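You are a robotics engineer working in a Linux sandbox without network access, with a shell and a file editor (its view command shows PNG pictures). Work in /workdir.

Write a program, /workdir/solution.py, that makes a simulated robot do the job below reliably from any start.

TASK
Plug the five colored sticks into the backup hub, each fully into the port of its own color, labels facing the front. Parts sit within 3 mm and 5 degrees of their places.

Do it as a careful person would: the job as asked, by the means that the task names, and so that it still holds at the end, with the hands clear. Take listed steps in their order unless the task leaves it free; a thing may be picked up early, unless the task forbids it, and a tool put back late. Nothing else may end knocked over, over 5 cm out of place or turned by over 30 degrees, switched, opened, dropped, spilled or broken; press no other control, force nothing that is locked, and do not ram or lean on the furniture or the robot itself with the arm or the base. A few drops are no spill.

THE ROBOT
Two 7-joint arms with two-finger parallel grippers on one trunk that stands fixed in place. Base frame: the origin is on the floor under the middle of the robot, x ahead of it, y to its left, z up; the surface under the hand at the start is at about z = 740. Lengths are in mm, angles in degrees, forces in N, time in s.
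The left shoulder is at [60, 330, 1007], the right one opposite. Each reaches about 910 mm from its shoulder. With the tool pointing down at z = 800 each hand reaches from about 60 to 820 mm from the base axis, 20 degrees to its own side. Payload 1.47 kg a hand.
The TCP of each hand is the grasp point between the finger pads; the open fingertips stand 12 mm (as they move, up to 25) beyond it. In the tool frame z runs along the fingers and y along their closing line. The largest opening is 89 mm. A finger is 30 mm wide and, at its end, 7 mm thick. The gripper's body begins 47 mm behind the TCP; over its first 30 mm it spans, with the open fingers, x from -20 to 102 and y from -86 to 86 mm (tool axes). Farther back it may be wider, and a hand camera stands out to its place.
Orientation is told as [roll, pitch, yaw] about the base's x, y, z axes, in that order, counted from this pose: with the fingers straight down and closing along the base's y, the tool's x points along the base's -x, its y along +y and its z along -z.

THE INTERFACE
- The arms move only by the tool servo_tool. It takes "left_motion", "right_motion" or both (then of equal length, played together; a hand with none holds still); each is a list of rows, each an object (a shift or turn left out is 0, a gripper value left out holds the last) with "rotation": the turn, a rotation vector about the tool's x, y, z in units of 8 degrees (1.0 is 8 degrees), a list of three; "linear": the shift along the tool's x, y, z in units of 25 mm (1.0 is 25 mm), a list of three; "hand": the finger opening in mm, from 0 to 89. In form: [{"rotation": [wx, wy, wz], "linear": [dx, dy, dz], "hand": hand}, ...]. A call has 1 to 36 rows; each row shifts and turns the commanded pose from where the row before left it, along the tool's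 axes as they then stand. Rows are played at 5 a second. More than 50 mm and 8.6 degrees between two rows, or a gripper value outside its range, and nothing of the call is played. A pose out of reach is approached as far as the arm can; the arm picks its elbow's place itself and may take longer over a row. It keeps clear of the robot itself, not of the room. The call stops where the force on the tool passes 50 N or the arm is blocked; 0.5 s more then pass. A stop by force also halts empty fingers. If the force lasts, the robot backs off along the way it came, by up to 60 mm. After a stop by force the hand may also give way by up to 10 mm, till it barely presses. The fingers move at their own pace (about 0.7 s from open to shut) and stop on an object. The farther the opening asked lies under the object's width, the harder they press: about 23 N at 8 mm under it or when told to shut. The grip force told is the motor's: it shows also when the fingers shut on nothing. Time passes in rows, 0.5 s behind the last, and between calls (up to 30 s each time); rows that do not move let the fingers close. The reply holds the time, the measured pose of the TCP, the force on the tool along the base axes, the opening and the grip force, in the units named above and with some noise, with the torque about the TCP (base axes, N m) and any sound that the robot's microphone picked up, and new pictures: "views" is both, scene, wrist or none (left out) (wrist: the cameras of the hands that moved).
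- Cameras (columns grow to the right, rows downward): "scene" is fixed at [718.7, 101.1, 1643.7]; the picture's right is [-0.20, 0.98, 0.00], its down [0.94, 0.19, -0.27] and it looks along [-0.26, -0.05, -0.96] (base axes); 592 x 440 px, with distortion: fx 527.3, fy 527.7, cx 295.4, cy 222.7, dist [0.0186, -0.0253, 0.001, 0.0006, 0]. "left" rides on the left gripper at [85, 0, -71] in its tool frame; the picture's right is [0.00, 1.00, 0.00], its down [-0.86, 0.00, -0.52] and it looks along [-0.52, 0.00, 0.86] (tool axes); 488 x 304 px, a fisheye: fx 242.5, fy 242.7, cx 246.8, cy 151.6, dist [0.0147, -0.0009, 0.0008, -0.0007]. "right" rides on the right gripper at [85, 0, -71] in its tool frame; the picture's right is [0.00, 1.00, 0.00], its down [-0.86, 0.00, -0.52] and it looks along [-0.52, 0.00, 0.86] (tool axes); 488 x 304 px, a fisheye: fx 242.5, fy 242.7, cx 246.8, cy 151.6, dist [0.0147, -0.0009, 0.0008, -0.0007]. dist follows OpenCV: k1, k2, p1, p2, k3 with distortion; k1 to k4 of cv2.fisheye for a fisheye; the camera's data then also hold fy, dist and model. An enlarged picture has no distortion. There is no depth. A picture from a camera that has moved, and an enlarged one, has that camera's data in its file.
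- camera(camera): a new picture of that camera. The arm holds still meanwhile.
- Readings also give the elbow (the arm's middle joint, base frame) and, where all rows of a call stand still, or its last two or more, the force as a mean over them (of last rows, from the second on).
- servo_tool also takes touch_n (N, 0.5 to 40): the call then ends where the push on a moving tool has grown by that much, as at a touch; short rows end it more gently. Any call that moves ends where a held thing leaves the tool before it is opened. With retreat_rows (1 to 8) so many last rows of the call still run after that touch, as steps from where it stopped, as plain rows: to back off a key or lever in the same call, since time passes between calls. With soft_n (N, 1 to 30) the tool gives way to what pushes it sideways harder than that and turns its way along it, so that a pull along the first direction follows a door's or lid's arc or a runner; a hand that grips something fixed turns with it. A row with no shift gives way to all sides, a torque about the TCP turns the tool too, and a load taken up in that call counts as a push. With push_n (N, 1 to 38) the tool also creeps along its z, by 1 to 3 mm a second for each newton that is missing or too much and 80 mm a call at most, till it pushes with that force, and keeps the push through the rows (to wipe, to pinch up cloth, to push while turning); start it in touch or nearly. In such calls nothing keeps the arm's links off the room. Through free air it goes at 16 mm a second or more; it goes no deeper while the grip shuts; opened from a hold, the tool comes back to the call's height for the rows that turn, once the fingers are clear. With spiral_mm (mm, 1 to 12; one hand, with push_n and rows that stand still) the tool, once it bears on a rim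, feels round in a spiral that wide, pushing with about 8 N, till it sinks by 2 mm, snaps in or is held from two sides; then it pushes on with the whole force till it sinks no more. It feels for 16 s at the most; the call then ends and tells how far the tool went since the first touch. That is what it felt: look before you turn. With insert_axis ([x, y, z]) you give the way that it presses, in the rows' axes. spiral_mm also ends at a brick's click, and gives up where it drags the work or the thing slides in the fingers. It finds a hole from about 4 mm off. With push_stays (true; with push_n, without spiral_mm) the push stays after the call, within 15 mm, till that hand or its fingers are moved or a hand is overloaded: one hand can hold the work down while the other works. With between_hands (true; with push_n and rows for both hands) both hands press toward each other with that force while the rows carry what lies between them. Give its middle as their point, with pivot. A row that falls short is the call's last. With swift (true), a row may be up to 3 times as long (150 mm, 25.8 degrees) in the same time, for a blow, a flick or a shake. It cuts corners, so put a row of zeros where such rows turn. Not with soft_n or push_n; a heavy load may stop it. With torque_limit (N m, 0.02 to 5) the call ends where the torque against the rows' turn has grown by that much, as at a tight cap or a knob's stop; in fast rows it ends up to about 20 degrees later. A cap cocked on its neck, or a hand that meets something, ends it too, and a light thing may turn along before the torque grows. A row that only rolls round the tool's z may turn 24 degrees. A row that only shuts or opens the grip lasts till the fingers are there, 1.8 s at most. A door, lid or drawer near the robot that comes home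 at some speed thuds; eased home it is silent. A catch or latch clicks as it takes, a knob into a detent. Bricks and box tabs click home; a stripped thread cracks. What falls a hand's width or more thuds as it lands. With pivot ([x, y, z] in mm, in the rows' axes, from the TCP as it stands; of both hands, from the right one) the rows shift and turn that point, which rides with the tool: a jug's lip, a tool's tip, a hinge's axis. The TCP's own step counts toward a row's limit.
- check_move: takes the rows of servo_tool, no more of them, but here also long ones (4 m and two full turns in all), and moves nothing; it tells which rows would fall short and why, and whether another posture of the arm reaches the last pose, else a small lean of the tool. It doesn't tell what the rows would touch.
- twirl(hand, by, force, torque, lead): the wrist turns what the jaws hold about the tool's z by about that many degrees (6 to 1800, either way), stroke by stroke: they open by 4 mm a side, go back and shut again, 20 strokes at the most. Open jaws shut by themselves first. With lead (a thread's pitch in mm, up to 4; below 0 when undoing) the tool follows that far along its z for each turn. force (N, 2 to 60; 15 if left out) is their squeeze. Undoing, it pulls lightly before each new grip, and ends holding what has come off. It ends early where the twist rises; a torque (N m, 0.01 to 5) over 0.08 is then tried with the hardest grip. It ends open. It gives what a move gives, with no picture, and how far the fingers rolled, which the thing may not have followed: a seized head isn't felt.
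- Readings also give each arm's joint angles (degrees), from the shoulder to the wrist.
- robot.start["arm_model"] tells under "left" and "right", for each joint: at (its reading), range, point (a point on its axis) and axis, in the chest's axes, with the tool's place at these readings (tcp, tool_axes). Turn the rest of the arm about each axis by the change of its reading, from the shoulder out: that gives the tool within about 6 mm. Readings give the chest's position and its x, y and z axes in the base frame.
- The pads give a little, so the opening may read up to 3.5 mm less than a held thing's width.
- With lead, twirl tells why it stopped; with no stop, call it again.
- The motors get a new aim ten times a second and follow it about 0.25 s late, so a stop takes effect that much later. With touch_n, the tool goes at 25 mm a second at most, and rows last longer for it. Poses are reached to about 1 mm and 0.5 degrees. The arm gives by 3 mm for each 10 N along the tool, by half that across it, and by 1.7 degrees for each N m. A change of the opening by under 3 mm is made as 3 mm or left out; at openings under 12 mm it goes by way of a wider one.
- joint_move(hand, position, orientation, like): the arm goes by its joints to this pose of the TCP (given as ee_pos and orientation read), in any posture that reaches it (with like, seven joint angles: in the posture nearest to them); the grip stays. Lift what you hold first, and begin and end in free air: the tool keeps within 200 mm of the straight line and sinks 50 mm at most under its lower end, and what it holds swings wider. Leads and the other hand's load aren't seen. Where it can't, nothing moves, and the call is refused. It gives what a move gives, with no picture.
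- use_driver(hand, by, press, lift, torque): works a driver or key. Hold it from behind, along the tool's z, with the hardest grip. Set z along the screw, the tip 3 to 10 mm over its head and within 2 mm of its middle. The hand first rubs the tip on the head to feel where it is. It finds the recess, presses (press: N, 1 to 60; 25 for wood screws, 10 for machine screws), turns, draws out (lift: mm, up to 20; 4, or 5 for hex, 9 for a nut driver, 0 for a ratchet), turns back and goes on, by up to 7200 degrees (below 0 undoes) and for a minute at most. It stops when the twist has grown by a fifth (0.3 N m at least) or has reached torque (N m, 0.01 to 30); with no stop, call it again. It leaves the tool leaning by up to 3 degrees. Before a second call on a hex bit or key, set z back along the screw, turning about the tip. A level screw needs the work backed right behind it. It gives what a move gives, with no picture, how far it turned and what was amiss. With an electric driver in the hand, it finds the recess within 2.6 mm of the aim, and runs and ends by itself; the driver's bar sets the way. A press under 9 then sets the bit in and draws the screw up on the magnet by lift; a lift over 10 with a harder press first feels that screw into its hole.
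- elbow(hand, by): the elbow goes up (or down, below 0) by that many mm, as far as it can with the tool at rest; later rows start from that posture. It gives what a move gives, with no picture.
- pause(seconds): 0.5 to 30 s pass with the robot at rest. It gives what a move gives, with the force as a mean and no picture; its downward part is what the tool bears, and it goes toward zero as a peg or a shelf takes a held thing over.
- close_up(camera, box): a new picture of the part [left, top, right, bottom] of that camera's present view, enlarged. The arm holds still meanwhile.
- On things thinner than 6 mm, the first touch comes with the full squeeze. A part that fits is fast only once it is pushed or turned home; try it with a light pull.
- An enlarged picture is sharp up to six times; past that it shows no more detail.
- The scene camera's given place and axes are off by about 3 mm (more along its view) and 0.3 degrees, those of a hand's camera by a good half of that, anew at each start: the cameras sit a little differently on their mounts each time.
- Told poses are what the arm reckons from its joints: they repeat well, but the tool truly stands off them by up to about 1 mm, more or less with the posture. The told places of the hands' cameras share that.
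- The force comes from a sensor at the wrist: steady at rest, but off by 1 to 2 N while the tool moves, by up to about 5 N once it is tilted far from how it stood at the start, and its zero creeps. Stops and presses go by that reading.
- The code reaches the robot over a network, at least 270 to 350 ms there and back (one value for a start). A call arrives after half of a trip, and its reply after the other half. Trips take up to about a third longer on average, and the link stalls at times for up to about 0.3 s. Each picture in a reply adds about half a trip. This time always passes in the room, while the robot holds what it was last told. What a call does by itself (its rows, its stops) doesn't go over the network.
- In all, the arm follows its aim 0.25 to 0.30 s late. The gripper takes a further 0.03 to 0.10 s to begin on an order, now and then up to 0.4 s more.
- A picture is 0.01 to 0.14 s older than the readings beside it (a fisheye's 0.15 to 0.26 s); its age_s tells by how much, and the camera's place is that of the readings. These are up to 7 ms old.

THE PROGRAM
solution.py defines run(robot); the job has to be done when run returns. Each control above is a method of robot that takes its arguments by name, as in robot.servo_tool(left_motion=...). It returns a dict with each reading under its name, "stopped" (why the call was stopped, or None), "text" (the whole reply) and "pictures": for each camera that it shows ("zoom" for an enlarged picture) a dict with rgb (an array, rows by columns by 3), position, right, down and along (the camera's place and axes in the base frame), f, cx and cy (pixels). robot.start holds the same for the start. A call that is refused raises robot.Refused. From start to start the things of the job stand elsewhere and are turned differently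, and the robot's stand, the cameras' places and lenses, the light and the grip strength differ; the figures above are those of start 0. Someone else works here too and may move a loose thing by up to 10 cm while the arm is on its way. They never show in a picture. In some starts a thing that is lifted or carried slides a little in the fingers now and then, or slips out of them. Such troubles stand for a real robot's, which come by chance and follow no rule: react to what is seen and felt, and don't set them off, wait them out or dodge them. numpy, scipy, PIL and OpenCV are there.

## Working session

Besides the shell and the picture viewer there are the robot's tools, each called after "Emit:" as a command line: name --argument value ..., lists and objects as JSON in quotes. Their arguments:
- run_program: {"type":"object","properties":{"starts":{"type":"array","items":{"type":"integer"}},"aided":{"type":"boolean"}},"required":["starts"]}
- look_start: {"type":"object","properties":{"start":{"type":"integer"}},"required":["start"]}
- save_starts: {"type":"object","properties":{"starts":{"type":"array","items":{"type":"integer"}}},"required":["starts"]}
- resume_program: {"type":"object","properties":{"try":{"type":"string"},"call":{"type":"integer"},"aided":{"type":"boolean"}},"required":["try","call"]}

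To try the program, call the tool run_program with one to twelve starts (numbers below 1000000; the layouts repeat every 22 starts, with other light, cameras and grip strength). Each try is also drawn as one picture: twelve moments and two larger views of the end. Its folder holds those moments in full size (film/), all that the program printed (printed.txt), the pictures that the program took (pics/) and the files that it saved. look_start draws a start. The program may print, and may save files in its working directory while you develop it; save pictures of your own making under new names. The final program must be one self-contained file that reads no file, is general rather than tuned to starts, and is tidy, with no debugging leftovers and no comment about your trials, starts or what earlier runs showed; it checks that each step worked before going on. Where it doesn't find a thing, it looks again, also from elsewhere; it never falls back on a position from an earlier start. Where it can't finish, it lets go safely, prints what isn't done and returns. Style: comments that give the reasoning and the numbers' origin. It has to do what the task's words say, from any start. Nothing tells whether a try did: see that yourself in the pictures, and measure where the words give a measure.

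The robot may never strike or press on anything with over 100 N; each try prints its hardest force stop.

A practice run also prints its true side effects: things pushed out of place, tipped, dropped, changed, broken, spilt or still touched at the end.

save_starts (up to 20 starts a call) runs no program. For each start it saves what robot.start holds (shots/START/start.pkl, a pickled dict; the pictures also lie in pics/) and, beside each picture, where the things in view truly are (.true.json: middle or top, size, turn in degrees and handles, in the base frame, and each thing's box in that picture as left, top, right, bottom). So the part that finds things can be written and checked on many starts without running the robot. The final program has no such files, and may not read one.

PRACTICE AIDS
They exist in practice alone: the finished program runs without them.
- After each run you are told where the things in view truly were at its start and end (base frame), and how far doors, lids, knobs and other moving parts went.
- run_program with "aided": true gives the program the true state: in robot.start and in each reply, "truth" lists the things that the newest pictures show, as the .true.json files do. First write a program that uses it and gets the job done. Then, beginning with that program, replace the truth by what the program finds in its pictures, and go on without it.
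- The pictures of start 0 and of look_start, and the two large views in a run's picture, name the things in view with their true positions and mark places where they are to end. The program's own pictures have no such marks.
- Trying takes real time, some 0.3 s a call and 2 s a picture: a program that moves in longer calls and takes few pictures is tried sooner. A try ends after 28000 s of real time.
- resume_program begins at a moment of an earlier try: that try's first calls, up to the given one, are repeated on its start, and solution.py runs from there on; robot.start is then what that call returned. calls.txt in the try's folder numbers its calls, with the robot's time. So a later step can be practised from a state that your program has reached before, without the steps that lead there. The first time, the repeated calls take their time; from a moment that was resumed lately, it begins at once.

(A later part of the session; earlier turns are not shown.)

Emit:
run_program --starts '[1001,2002,3103,4204,5305,6406,7507,8608,9709,10810,11911,13012]'

```text
start 1001: the program ran to its end; ended at 375 s after 197 calls; force stops 0; side effects: none; picture: runs/023_start1001/film.png
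truly, at the start (base frame, mm): first quarter stick middle [730.0, 42.0, 781.0], turned 0.0 degrees; second quarter stick middle [730.0, -126.0, 781.0], turned 180.0 degrees; third quarter stick middle [730.0, 126.0, 781.0], turned 180.0 degrees; fourth quarter stick middle [730.0, -42.0, 781.0], turned 0.0 degrees; tax key stick middle [730.0, 0.0, 781.0], turned 180.0 degrees; backup hub middle [590.0, 0.0, 758.0], turned 90.0 degrees; old black stick middle [730.0, 84.0, 781.0], turned 0.0 degrees
truly, at the end (base frame, mm): first quarter stick middle [584.0, -88.0, 794.0], turned -91.0 degrees; second quarter stick middle [584.0, -44.0, 794.0], turned -90.0 degrees; third quarter stick middle [584.0, 0.0, 794.0], turned -90.0 degrees; fourth quarter stick middle [584.0, 44.0, 793.0], turned -90.0 degrees; tax key stick middle [584.0, 88.0, 793.0], turned -90.0 degrees
All five sticks sit home in their ports, with their labels to the front.

start 2002: the program ran to its end; ended at 355 s after 193 calls; force stops 0; side effects: none; picture: runs/023_start2002/film.png
truly, at the start (base frame, mm): first quarter stick middle [730.0, 92.0, 781.0], turned 0.0 degrees; second quarter stick middle [730.0, -76.0, 781.0], turned 180.0 degrees; third quarter stick middle [730.0, 176.0, 781.0], turned 180.0 degrees; fourth quarter stick middle [730.0, 8.0, 781.0], turned 0.0 degrees; tax key stick middle [730.0, 50.0, 781.0], turned 180.0 degrees; backup hub middle [590.0, 50.0, 758.0], turned 90.0 degrees; old white stick middle [730.0, -34.0, 781.0], turned 0.0 degrees; old black stick middle [730.0, 134.0, 781.0], turned 0.0 degrees
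truly, at the end (base frame, mm): first quarter stick middle [584.0, -38.0, 793.0], turned -90.0 degrees; second quarter stick middle [584.0, 6.0, 793.0], turned -90.0 degrees; third quarter stick middle [584.0, 50.0, 794.0], turned -90.0 degrees; fourth quarter stick middle [584.0, 94.0, 794.0], turned -90.0 degrees; tax key stick middle [584.0, 138.0, 793.0], turned -89.0 degrees; backup hub middle [590.0, 50.0, 758.0], turned 90.0 degrees; old black stick middle [730.0, 134.0, 781.0], turned 0.0 degrees
All five sticks sit home in their ports, with their labels to the front.

start 3103: the program ran to its end; ended at 434 s after 238 calls; force stops 0; side effects: none; picture: runs/023_start3103/film.png
truly, at the start (base frame, mm): first quarter stick middle [738.0, 141.0, 781.0], turned -1.0 degrees; second quarter stick middle [733.0, -27.0, 781.0], turned 179.0 degrees; third quarter stick middle [740.0, 225.0, 781.0], turned 179.0 degrees; fourth quarter stick middle [736.0, 57.0, 781.0], turned -1.0 degrees; tax key stick middle [737.0, 99.0, 781.0], turned 179.0 degrees; backup hub middle [590.0, 100.0, 758.0], turned 90.0 degrees; old white stick middle [734.0, 15.0, 781.0], turned -1.0 degrees
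truly, at the end (base frame, mm): first quarter stick middle [584.0, 12.0, 794.0], turned -90.0 degrees; second quarter stick middle [584.0, 56.0, 794.0], turned -90.0 degrees; third quarter stick middle [584.0, 100.0, 794.0], turned -90.0 degrees; fourth quarter stick middle [584.0, 144.0, 794.0], turned -90.0 degrees; tax key stick middle [584.0, 188.0, 794.0], turned -90.0 degrees; backup hub middle [590.0, 100.0, 758.0], turned 90.0 degrees; old black stick middle [739.0, 183.0, 781.0], turned -1.0 degrees
The blue stick: it slipped out of the fingers
All five sticks sit home in their ports, with their labels to the front.

start 4204: the program ran to its end; ended at 352 s after 194 calls; force stops 0; side effects: none; picture: runs/023_start4204/film.png
truly, at the start (base frame, mm): first quarter stick middle [687.0, 96.0, 781.0], turned 1.0 degrees; second quarter stick middle [689.0, -72.0, 781.0], turned -179.0 degrees; third quarter stick middle [686.0, 180.0, 781.0], turned -179.0 degrees; fourth quarter stick middle [688.0, 12.0, 781.0], turned 1.0 degrees; tax key stick middle [687.0, 54.0, 781.0], turned -179.0 degrees; old black stick middle [686.0, 138.0, 781.0], turned 1.0 degrees; backup hub middle [540.0, 50.0, 758.0], turned 90.0 degrees; stick rack middle [687.0, 54.0, 752.0], turned 91.0 degrees; old white stick middle [688.0, -30.0, 781.0], turned 1.0 degrees
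truly, at the end (base frame, mm): first quarter stick middle [534.0, -38.0, 793.0], turned -90.0 degrees; second quarter stick middle [534.0, 6.0, 794.0], turned -90.0 degrees; third quarter stick middle [534.0, 50.0, 794.0], turned -90.0 degrees; fourth quarter stick middle [534.0, 94.0, 793.0], turned -91.0 degrees; tax key stick middle [534.0, 138.0, 794.0], turned -90.0 degrees; backup hub middle [540.0, 50.0, 758.0], turned 90.0 degrees; old black stick middle [686.0, 138.0, 781.0], turned 1.0 degrees
All five sticks sit home in their ports, with their labels to the front.

start 5305: the program ran to its end; ended at 421 s after 220 calls; force stops 0; side effects: none; picture: runs/023_start5305/film.png
truly, at the start (base frame, mm): first quarter stick middle [737.0, 96.0, 781.0], turned -3.0 degrees; second quarter stick middle [727.0, -72.0, 781.0], turned 177.0 degrees; third quarter stick middle [741.0, 180.0, 781.0], turned 177.0 degrees; fourth quarter stick middle [732.0, 12.0, 781.0], turned -3.0 degrees; tax key stick middle [734.0, 54.0, 781.0], turned 177.0 degrees; backup hub middle [590.0, 50.0, 758.0], turned 90.0 degrees; old black stick middle [739.0, 138.0, 781.0], turned -3.0 degrees; stick rack middle [734.0, 54.0, 752.0], turned 87.0 degrees
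truly, at the end (base frame, mm): first quarter stick middle [584.0, -38.0, 794.0], turned -90.0 degrees; second quarter stick middle [584.0, 6.0, 794.0], turned -90.0 degrees; third quarter stick middle [584.0, 50.0, 794.0], turned -90.0 degrees; fourth quarter stick middle [584.0, 94.0, 793.0], turned -91.0 degrees; tax key stick middle [584.0, 138.0, 794.0], turned -90.0 degrees; backup hub middle [590.0, 50.0, 758.0], turned 90.0 degrees; old black stick middle [739.0, 138.0, 781.0], turned -3.0 degrees
The green stick: it slipped out of the fingers
All five sticks sit home in their ports, with their labels to the front.

start 6406: the program ran to its end; ended at 350 s after 191 calls; force stops 0; side effects: none; picture: runs/023_start6406/film.png
truly, at the start (base frame, mm): first quarter stick middle [731.0, 90.0, 781.0], turned -1.0 degrees; second quarter stick middle [728.0, -78.0, 781.0], turned 179.0 degrees; third quarter stick middle [732.0, 174.0, 781.0], turned 179.0 degrees; fourth quarter stick middle [730.0, 6.0, 781.0], turned -1.0 degrees; tax key stick middle [730.0, 48.0, 781.0], turned 179.0 degrees; old black stick middle [732.0, 132.0, 781.0], turned -1.0 degrees; backup hub middle [590.0, 50.0, 758.0], turned 90.0 degrees; old white stick middle [729.0, -36.0, 781.0], turned -1.0 degrees; stick rack middle [730.0, 48.0, 752.0], turned 89.0 degrees
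truly, at the end (base frame, mm): first quarter stick middle [584.0, -38.0, 794.0], turned -91.0 degrees; second quarter stick middle [584.0, 6.0, 793.0], turned -90.0 degrees; third quarter stick middle [584.0, 50.0, 794.0], turned -90.0 degrees; fourth quarter stick middle [584.0, 94.0, 794.0], turned -90.0 degrees; tax key stick middle [584.0, 138.0, 794.0], turned -90.0 degrees; backup hub middle [590.0, 50.0, 758.0], turned 90.0 degrees; old black stick middle [732.0, 132.0, 781.0], turned -1.0 degrees
All five sticks sit home in their ports, with their labels to the front.

start 7507: the program ran to its end; ended at 353 s after 189 calls; force stops 0; side effects: none; picture: runs/023_start7507/film.png
truly, at the start (base frame, mm): first quarter stick middle [730.0, 142.0, 781.0], turned 0.0 degrees; second quarter stick middle [730.0, -26.0, 781.0], turned 180.0 degrees; third quarter stick middle [730.0, 226.0, 781.0], turned 180.0 degrees; fourth quarter stick middle [730.0, 58.0, 781.0], turned 0.0 degrees; tax key stick middle [730.0, 100.0, 781.0], turned 180.0 degrees; backup hub middle [590.0, 100.0, 758.0], turned 90.0 degrees; old black stick middle [730.0, 184.0, 781.0], turned 0.0 degrees; old white stick middle [730.0, 16.0, 781.0], turned 0.0 degrees; stick rack middle [730.0, 100.0, 752.0], turned 90.0 degrees
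truly, at the end (base frame, mm): first quarter stick middle [584.0, 12.0, 793.0], turned -90.0 degrees; second quarter stick middle [584.0, 56.0, 794.0], turned -90.0 degrees; third quarter stick middle [584.0, 100.0, 794.0], turned -90.0 degrees; fourth quarter stick middle [584.0, 144.0, 793.0], turned -90.0 degrees; tax key stick middle [585.0, 188.0, 794.0], turned -90.0 degrees; backup hub middle [590.0, 100.0, 758.0], turned 90.0 degrees; old black stick middle [730.0, 184.0, 781.0], turned 0.0 degrees
All five sticks sit home in their ports, with their labels to the front.

start 8608: the program ran to its end; ended at 352 s after 191 calls; force stops 0; side effects: none; picture: runs/023_start8608/film.png
truly, at the start (base frame, mm): first quarter stick middle [683.0, -8.0, 781.0], turned 4.0 degrees; second quarter stick middle [694.0, -175.0, 781.0], turned -176.0 degrees; third quarter stick middle [677.0, 76.0, 781.0], turned -176.0 degrees; fourth quarter stick middle [689.0, -91.0, 781.0], turned 4.0 degrees; tax key stick middle [686.0, -50.0, 781.0], turned -176.0 degrees; backup hub middle [540.0, -50.0, 758.0], turned 90.0 degrees; old black stick middle [680.0, 34.0, 781.0], turned 4.0 degrees; old white stick middle [691.0, -133.0, 781.0], turned 4.0 degrees
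truly, at the end (base frame, mm): first quarter stick middle [534.0, -138.0, 794.0], turned -90.0 degrees; second quarter stick middle [534.0, -94.0, 794.0], turned -90.0 degrees; third quarter stick middle [534.0, -50.0, 794.0], turned -90.0 degrees; fourth quarter stick middle [534.0, -6.0, 794.0], turned -90.0 degrees; tax key stick middle [534.0, 38.0, 794.0], turned -90.0 degrees; backup hub middle [540.0, -50.0, 758.0], turned 90.0 degrees; old white stick middle [691.0, -133.0, 781.0], turned 4.0 degrees
All five sticks sit home in their ports, with their labels to the front.

start 9709: the program ran to its end; ended at 337 s after 185 calls; force stops 0; side effects: none; picture: runs/023_start9709/film.png
truly, at the start (base frame, mm): first quarter stick middle [741.0, -63.0, 781.0], turned 0.0 degrees; second quarter stick middle [741.0, -231.0, 781.0], turned 180.0 degrees; third quarter stick middle [741.0, 21.0, 781.0], turned 180.0 degrees; fourth quarter stick middle [741.0, -147.0, 781.0], turned 0.0 degrees; tax key stick middle [741.0, -105.0, 781.0], turned 180.0 degrees; backup hub middle [590.0, -100.0, 758.0], turned 90.0 degrees; old black stick middle [741.0, -21.0, 781.0], turned 0.0 degrees
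truly, at the end (base frame, mm): first quarter stick middle [584.0, -188.0, 794.0], turned -91.0 degrees; second quarter stick middle [584.0, -144.0, 794.0], turned -90.0 degrees; third quarter stick middle [584.0, -100.0, 794.0], turned -90.0 degrees; fourth quarter stick middle [584.0, -56.0, 794.0], turned -90.0 degrees; tax key stick middle [584.0, -12.0, 794.0], turned -90.0 degrees; backup hub middle [590.0, -100.0, 758.0], turned 90.0 degrees; old white stick middle [741.0, -189.0, 781.0], turned 0.0 degrees
All five sticks sit home in their ports, with their labels to the front.

start 10810: the program ran to its end; ended at 362 s after 190 calls; force stops 0; side effects: none; picture: runs/023_start10810/film.png
truly, at the start (base frame, mm): first quarter stick middle [680.0, -8.0, 781.0], turned 0.0 degrees; second quarter stick middle [680.0, -176.0, 781.0], turned 180.0 degrees; third quarter stick middle [680.0, 76.0, 781.0], turned 180.0 degrees; fourth quarter stick middle [680.0, -92.0, 781.0], turned 0.0 degrees; tax key stick middle [680.0, -50.0, 781.0], turned 180.0 degrees; backup hub middle [540.0, -50.0, 758.0], turned 90.0 degrees; old black stick middle [680.0, 34.0, 781.0], turned 0.0 degrees; stick rack middle [680.0, -50.0, 752.0], turned 90.0 degrees; old white stick middle [680.0, -134.0, 781.0], turned 0.0 degrees
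truly, at the end (base frame, mm): first quarter stick middle [534.0, -138.0, 794.0], turned -90.0 degrees; second quarter stick middle [534.0, -94.0, 794.0], turned -90.0 degrees; third quarter stick middle [534.0, -50.0, 793.0], turned -90.0 degrees; fourth quarter stick middle [534.0, -6.0, 793.0], turned -90.0 degrees; tax key stick middle [534.0, 38.0, 793.0], turned -90.0 degrees; backup hub middle [540.0, -50.0, 758.0], turned 90.0 degrees; old white stick middle [680.0, -134.0, 781.0], turned 0.0 degrees
All five sticks sit home in their ports, with their labels to the front.

start 11911: the program ran to its end; ended at 341 s after 188 calls; force stops 0; side effects: none; picture: runs/023_start11911/film.png
truly, at the start (base frame, mm): first quarter stick middle [730.0, -58.0, 781.0], turned 0.0 degrees; second quarter stick middle [730.0, -226.0, 781.0], turned 180.0 degrees; third quarter stick middle [730.0, 26.0, 781.0], turned 180.0 degrees; fourth quarter stick middle [730.0, -142.0, 781.0], turned 0.0 degrees; tax key stick middle [730.0, -100.0, 781.0], turned 180.0 degrees; backup hub middle [590.0, -100.0, 758.0], turned 90.0 degrees; old black stick middle [730.0, -16.0, 781.0], turned 0.0 degrees
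truly, at the end (base frame, mm): first quarter stick middle [584.0, -188.0, 794.0], turned -90.0 degrees; second quarter stick middle [584.0, -144.0, 794.0], turned -90.0 degrees; third quarter stick middle [584.0, -100.0, 794.0], turned -89.0 degrees; fourth quarter stick middle [584.0, -56.0, 794.0], turned -90.0 degrees; tax key stick middle [584.0, -12.0, 794.0], turned -90.0 degrees; backup hub middle [590.0, -100.0, 758.0], turned 90.0 degrees; old white stick middle [730.0, -184.0, 781.0], turned 0.0 degrees
All five sticks sit home in their ports, with their labels to the front.

start 13012: the program ran to its end; ended at 368 s after 199 calls; force stops 0; side effects: none; picture: runs/023_start13012/film.png
truly, at the start (base frame, mm): first quarter stick middle [680.0, 42.0, 781.0], turned 0.0 degrees; second quarter stick middle [680.0, -126.0, 781.0], turned 180.0 degrees; third quarter stick middle [680.0, 126.0, 781.0], turned 180.0 degrees; fourth quarter stick middle [680.0, -42.0, 781.0], turned 0.0 degrees; tax key stick middle [680.0, 0.0, 781.0], turned 180.0 degrees; backup hub middle [540.0, 0.0, 758.0], turned 90.0 degrees; old black stick middle [680.0, 84.0, 781.0], turned 0.0 degrees; old white stick middle [680.0, -84.0, 781.0], turned 0.0 degrees; stick rack middle [680.0, 0.0, 752.0], turned 90.0 degrees
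truly, at the end (base frame, mm): first quarter stick middle [534.0, -88.0, 794.0], turned -90.0 degrees; second quarter stick middle [534.0, -44.0, 794.0], turned -90.0 degrees; third quarter stick middle [534.0, 0.0, 794.0], turned -90.0 degrees; fourth quarter stick middle [534.0, 44.0, 794.0], turned -90.0 degrees; tax key stick middle [534.0, 88.0, 793.0], turned -90.0 degrees; old black stick middle [680.0, 84.0, 781.0], turned 0.0 degrees; old white stick middle [680.0, -84.0, 781.0], turned 0.0 degrees; backup hub middle [540.0, 0.0, 758.0], turned 90.0 degrees
All five sticks sit home in their ports, with their labels to the front.
```

```bash
cd /workdir; cmp solution.py runs/023_start13012/solution.py && cmp solution.py runs/021_start40/solution.py && echo same; grep -nE "open\(|pickle|truth|dbg|#D|import " solution.py; grep -niE "#.*(trial|run |runs|start [0-9]|earlier|tried|test)" solution.py; grep -c slipped runs/02[123]_*/printed.txt | grep -v ":0"; cat runs/02[123]_*/printed.txt | sort | uniq -c; tail -32 solution.py
```

```text
same
11:from collections import namedtuple
12:from itertools import permutations, product
14:import cv2
15:import numpy as np
16:from scipy.ndimage import gaussian_filter, maximum_filter
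17:from scipy.optimize import least_squares, linear_sum_assignment
18:from scipy.spatial.transform import Rotation
464:# The edges that run from one broad face to the other.
730:        # there the shoulder's first joint would run into its end on the way across the table.
801:                # The short way round could run into the last joint's limit.
runs/021_start42/printed.txt:1
runs/021_start46/printed.txt:1
runs/021_start50/printed.txt:1
runs/022_start250013/printed.txt:2
runs/022_start54/printed.txt:2
runs/022_start60/printed.txt:1
runs/023_start3103/printed.txt:1
runs/023_start5305/printed.txt:1
     36 All five sticks sit home in their ports, with their labels to the front.
      3 The blue stick: it slipped out of the fingers
      3 The green stick: it slipped out of the fingers
      1 The purple stick: it slipped out of the fingers
      3 The red stick: it slipped out of the fingers
                return
            if self.table.seated(color):
                return
            if not self.attempt(what, self.advance, color):
                # The stick may slip out once more while it is laid down.
                if not self.attempt(what, self.recover, color):
                    self.attempt(what, self.recover, color)

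    def undone(self):
        return [color for color in COLORS if not (self.table.ports and self.table.seated(color))]

    def do(self):
        for _ in range(ROUNDS):
            if self.table.ports or self.attempt("Looking at the table", self.survey):
                for color in sorted(self.undone(), key=self.table.ports.get):
                    self.plug(color)
                self.attempt("The last look", self.look_over)
            if not self.undone():
                break
        for arm in self.arms:
            if arm.held is not None:
                self.attempt("Letting go", self.release, arm)
            self.attempt("Drawing back", self.park, arm)


def run(robot):
    job = Job(robot)
    job.do()
    if job.undone():
        print("Not done: these sticks were not seen home in their ports:", ", ".join(job.undone()))
    else:
        print("All five sticks sit home in their ports, with their labels to the front.")
```

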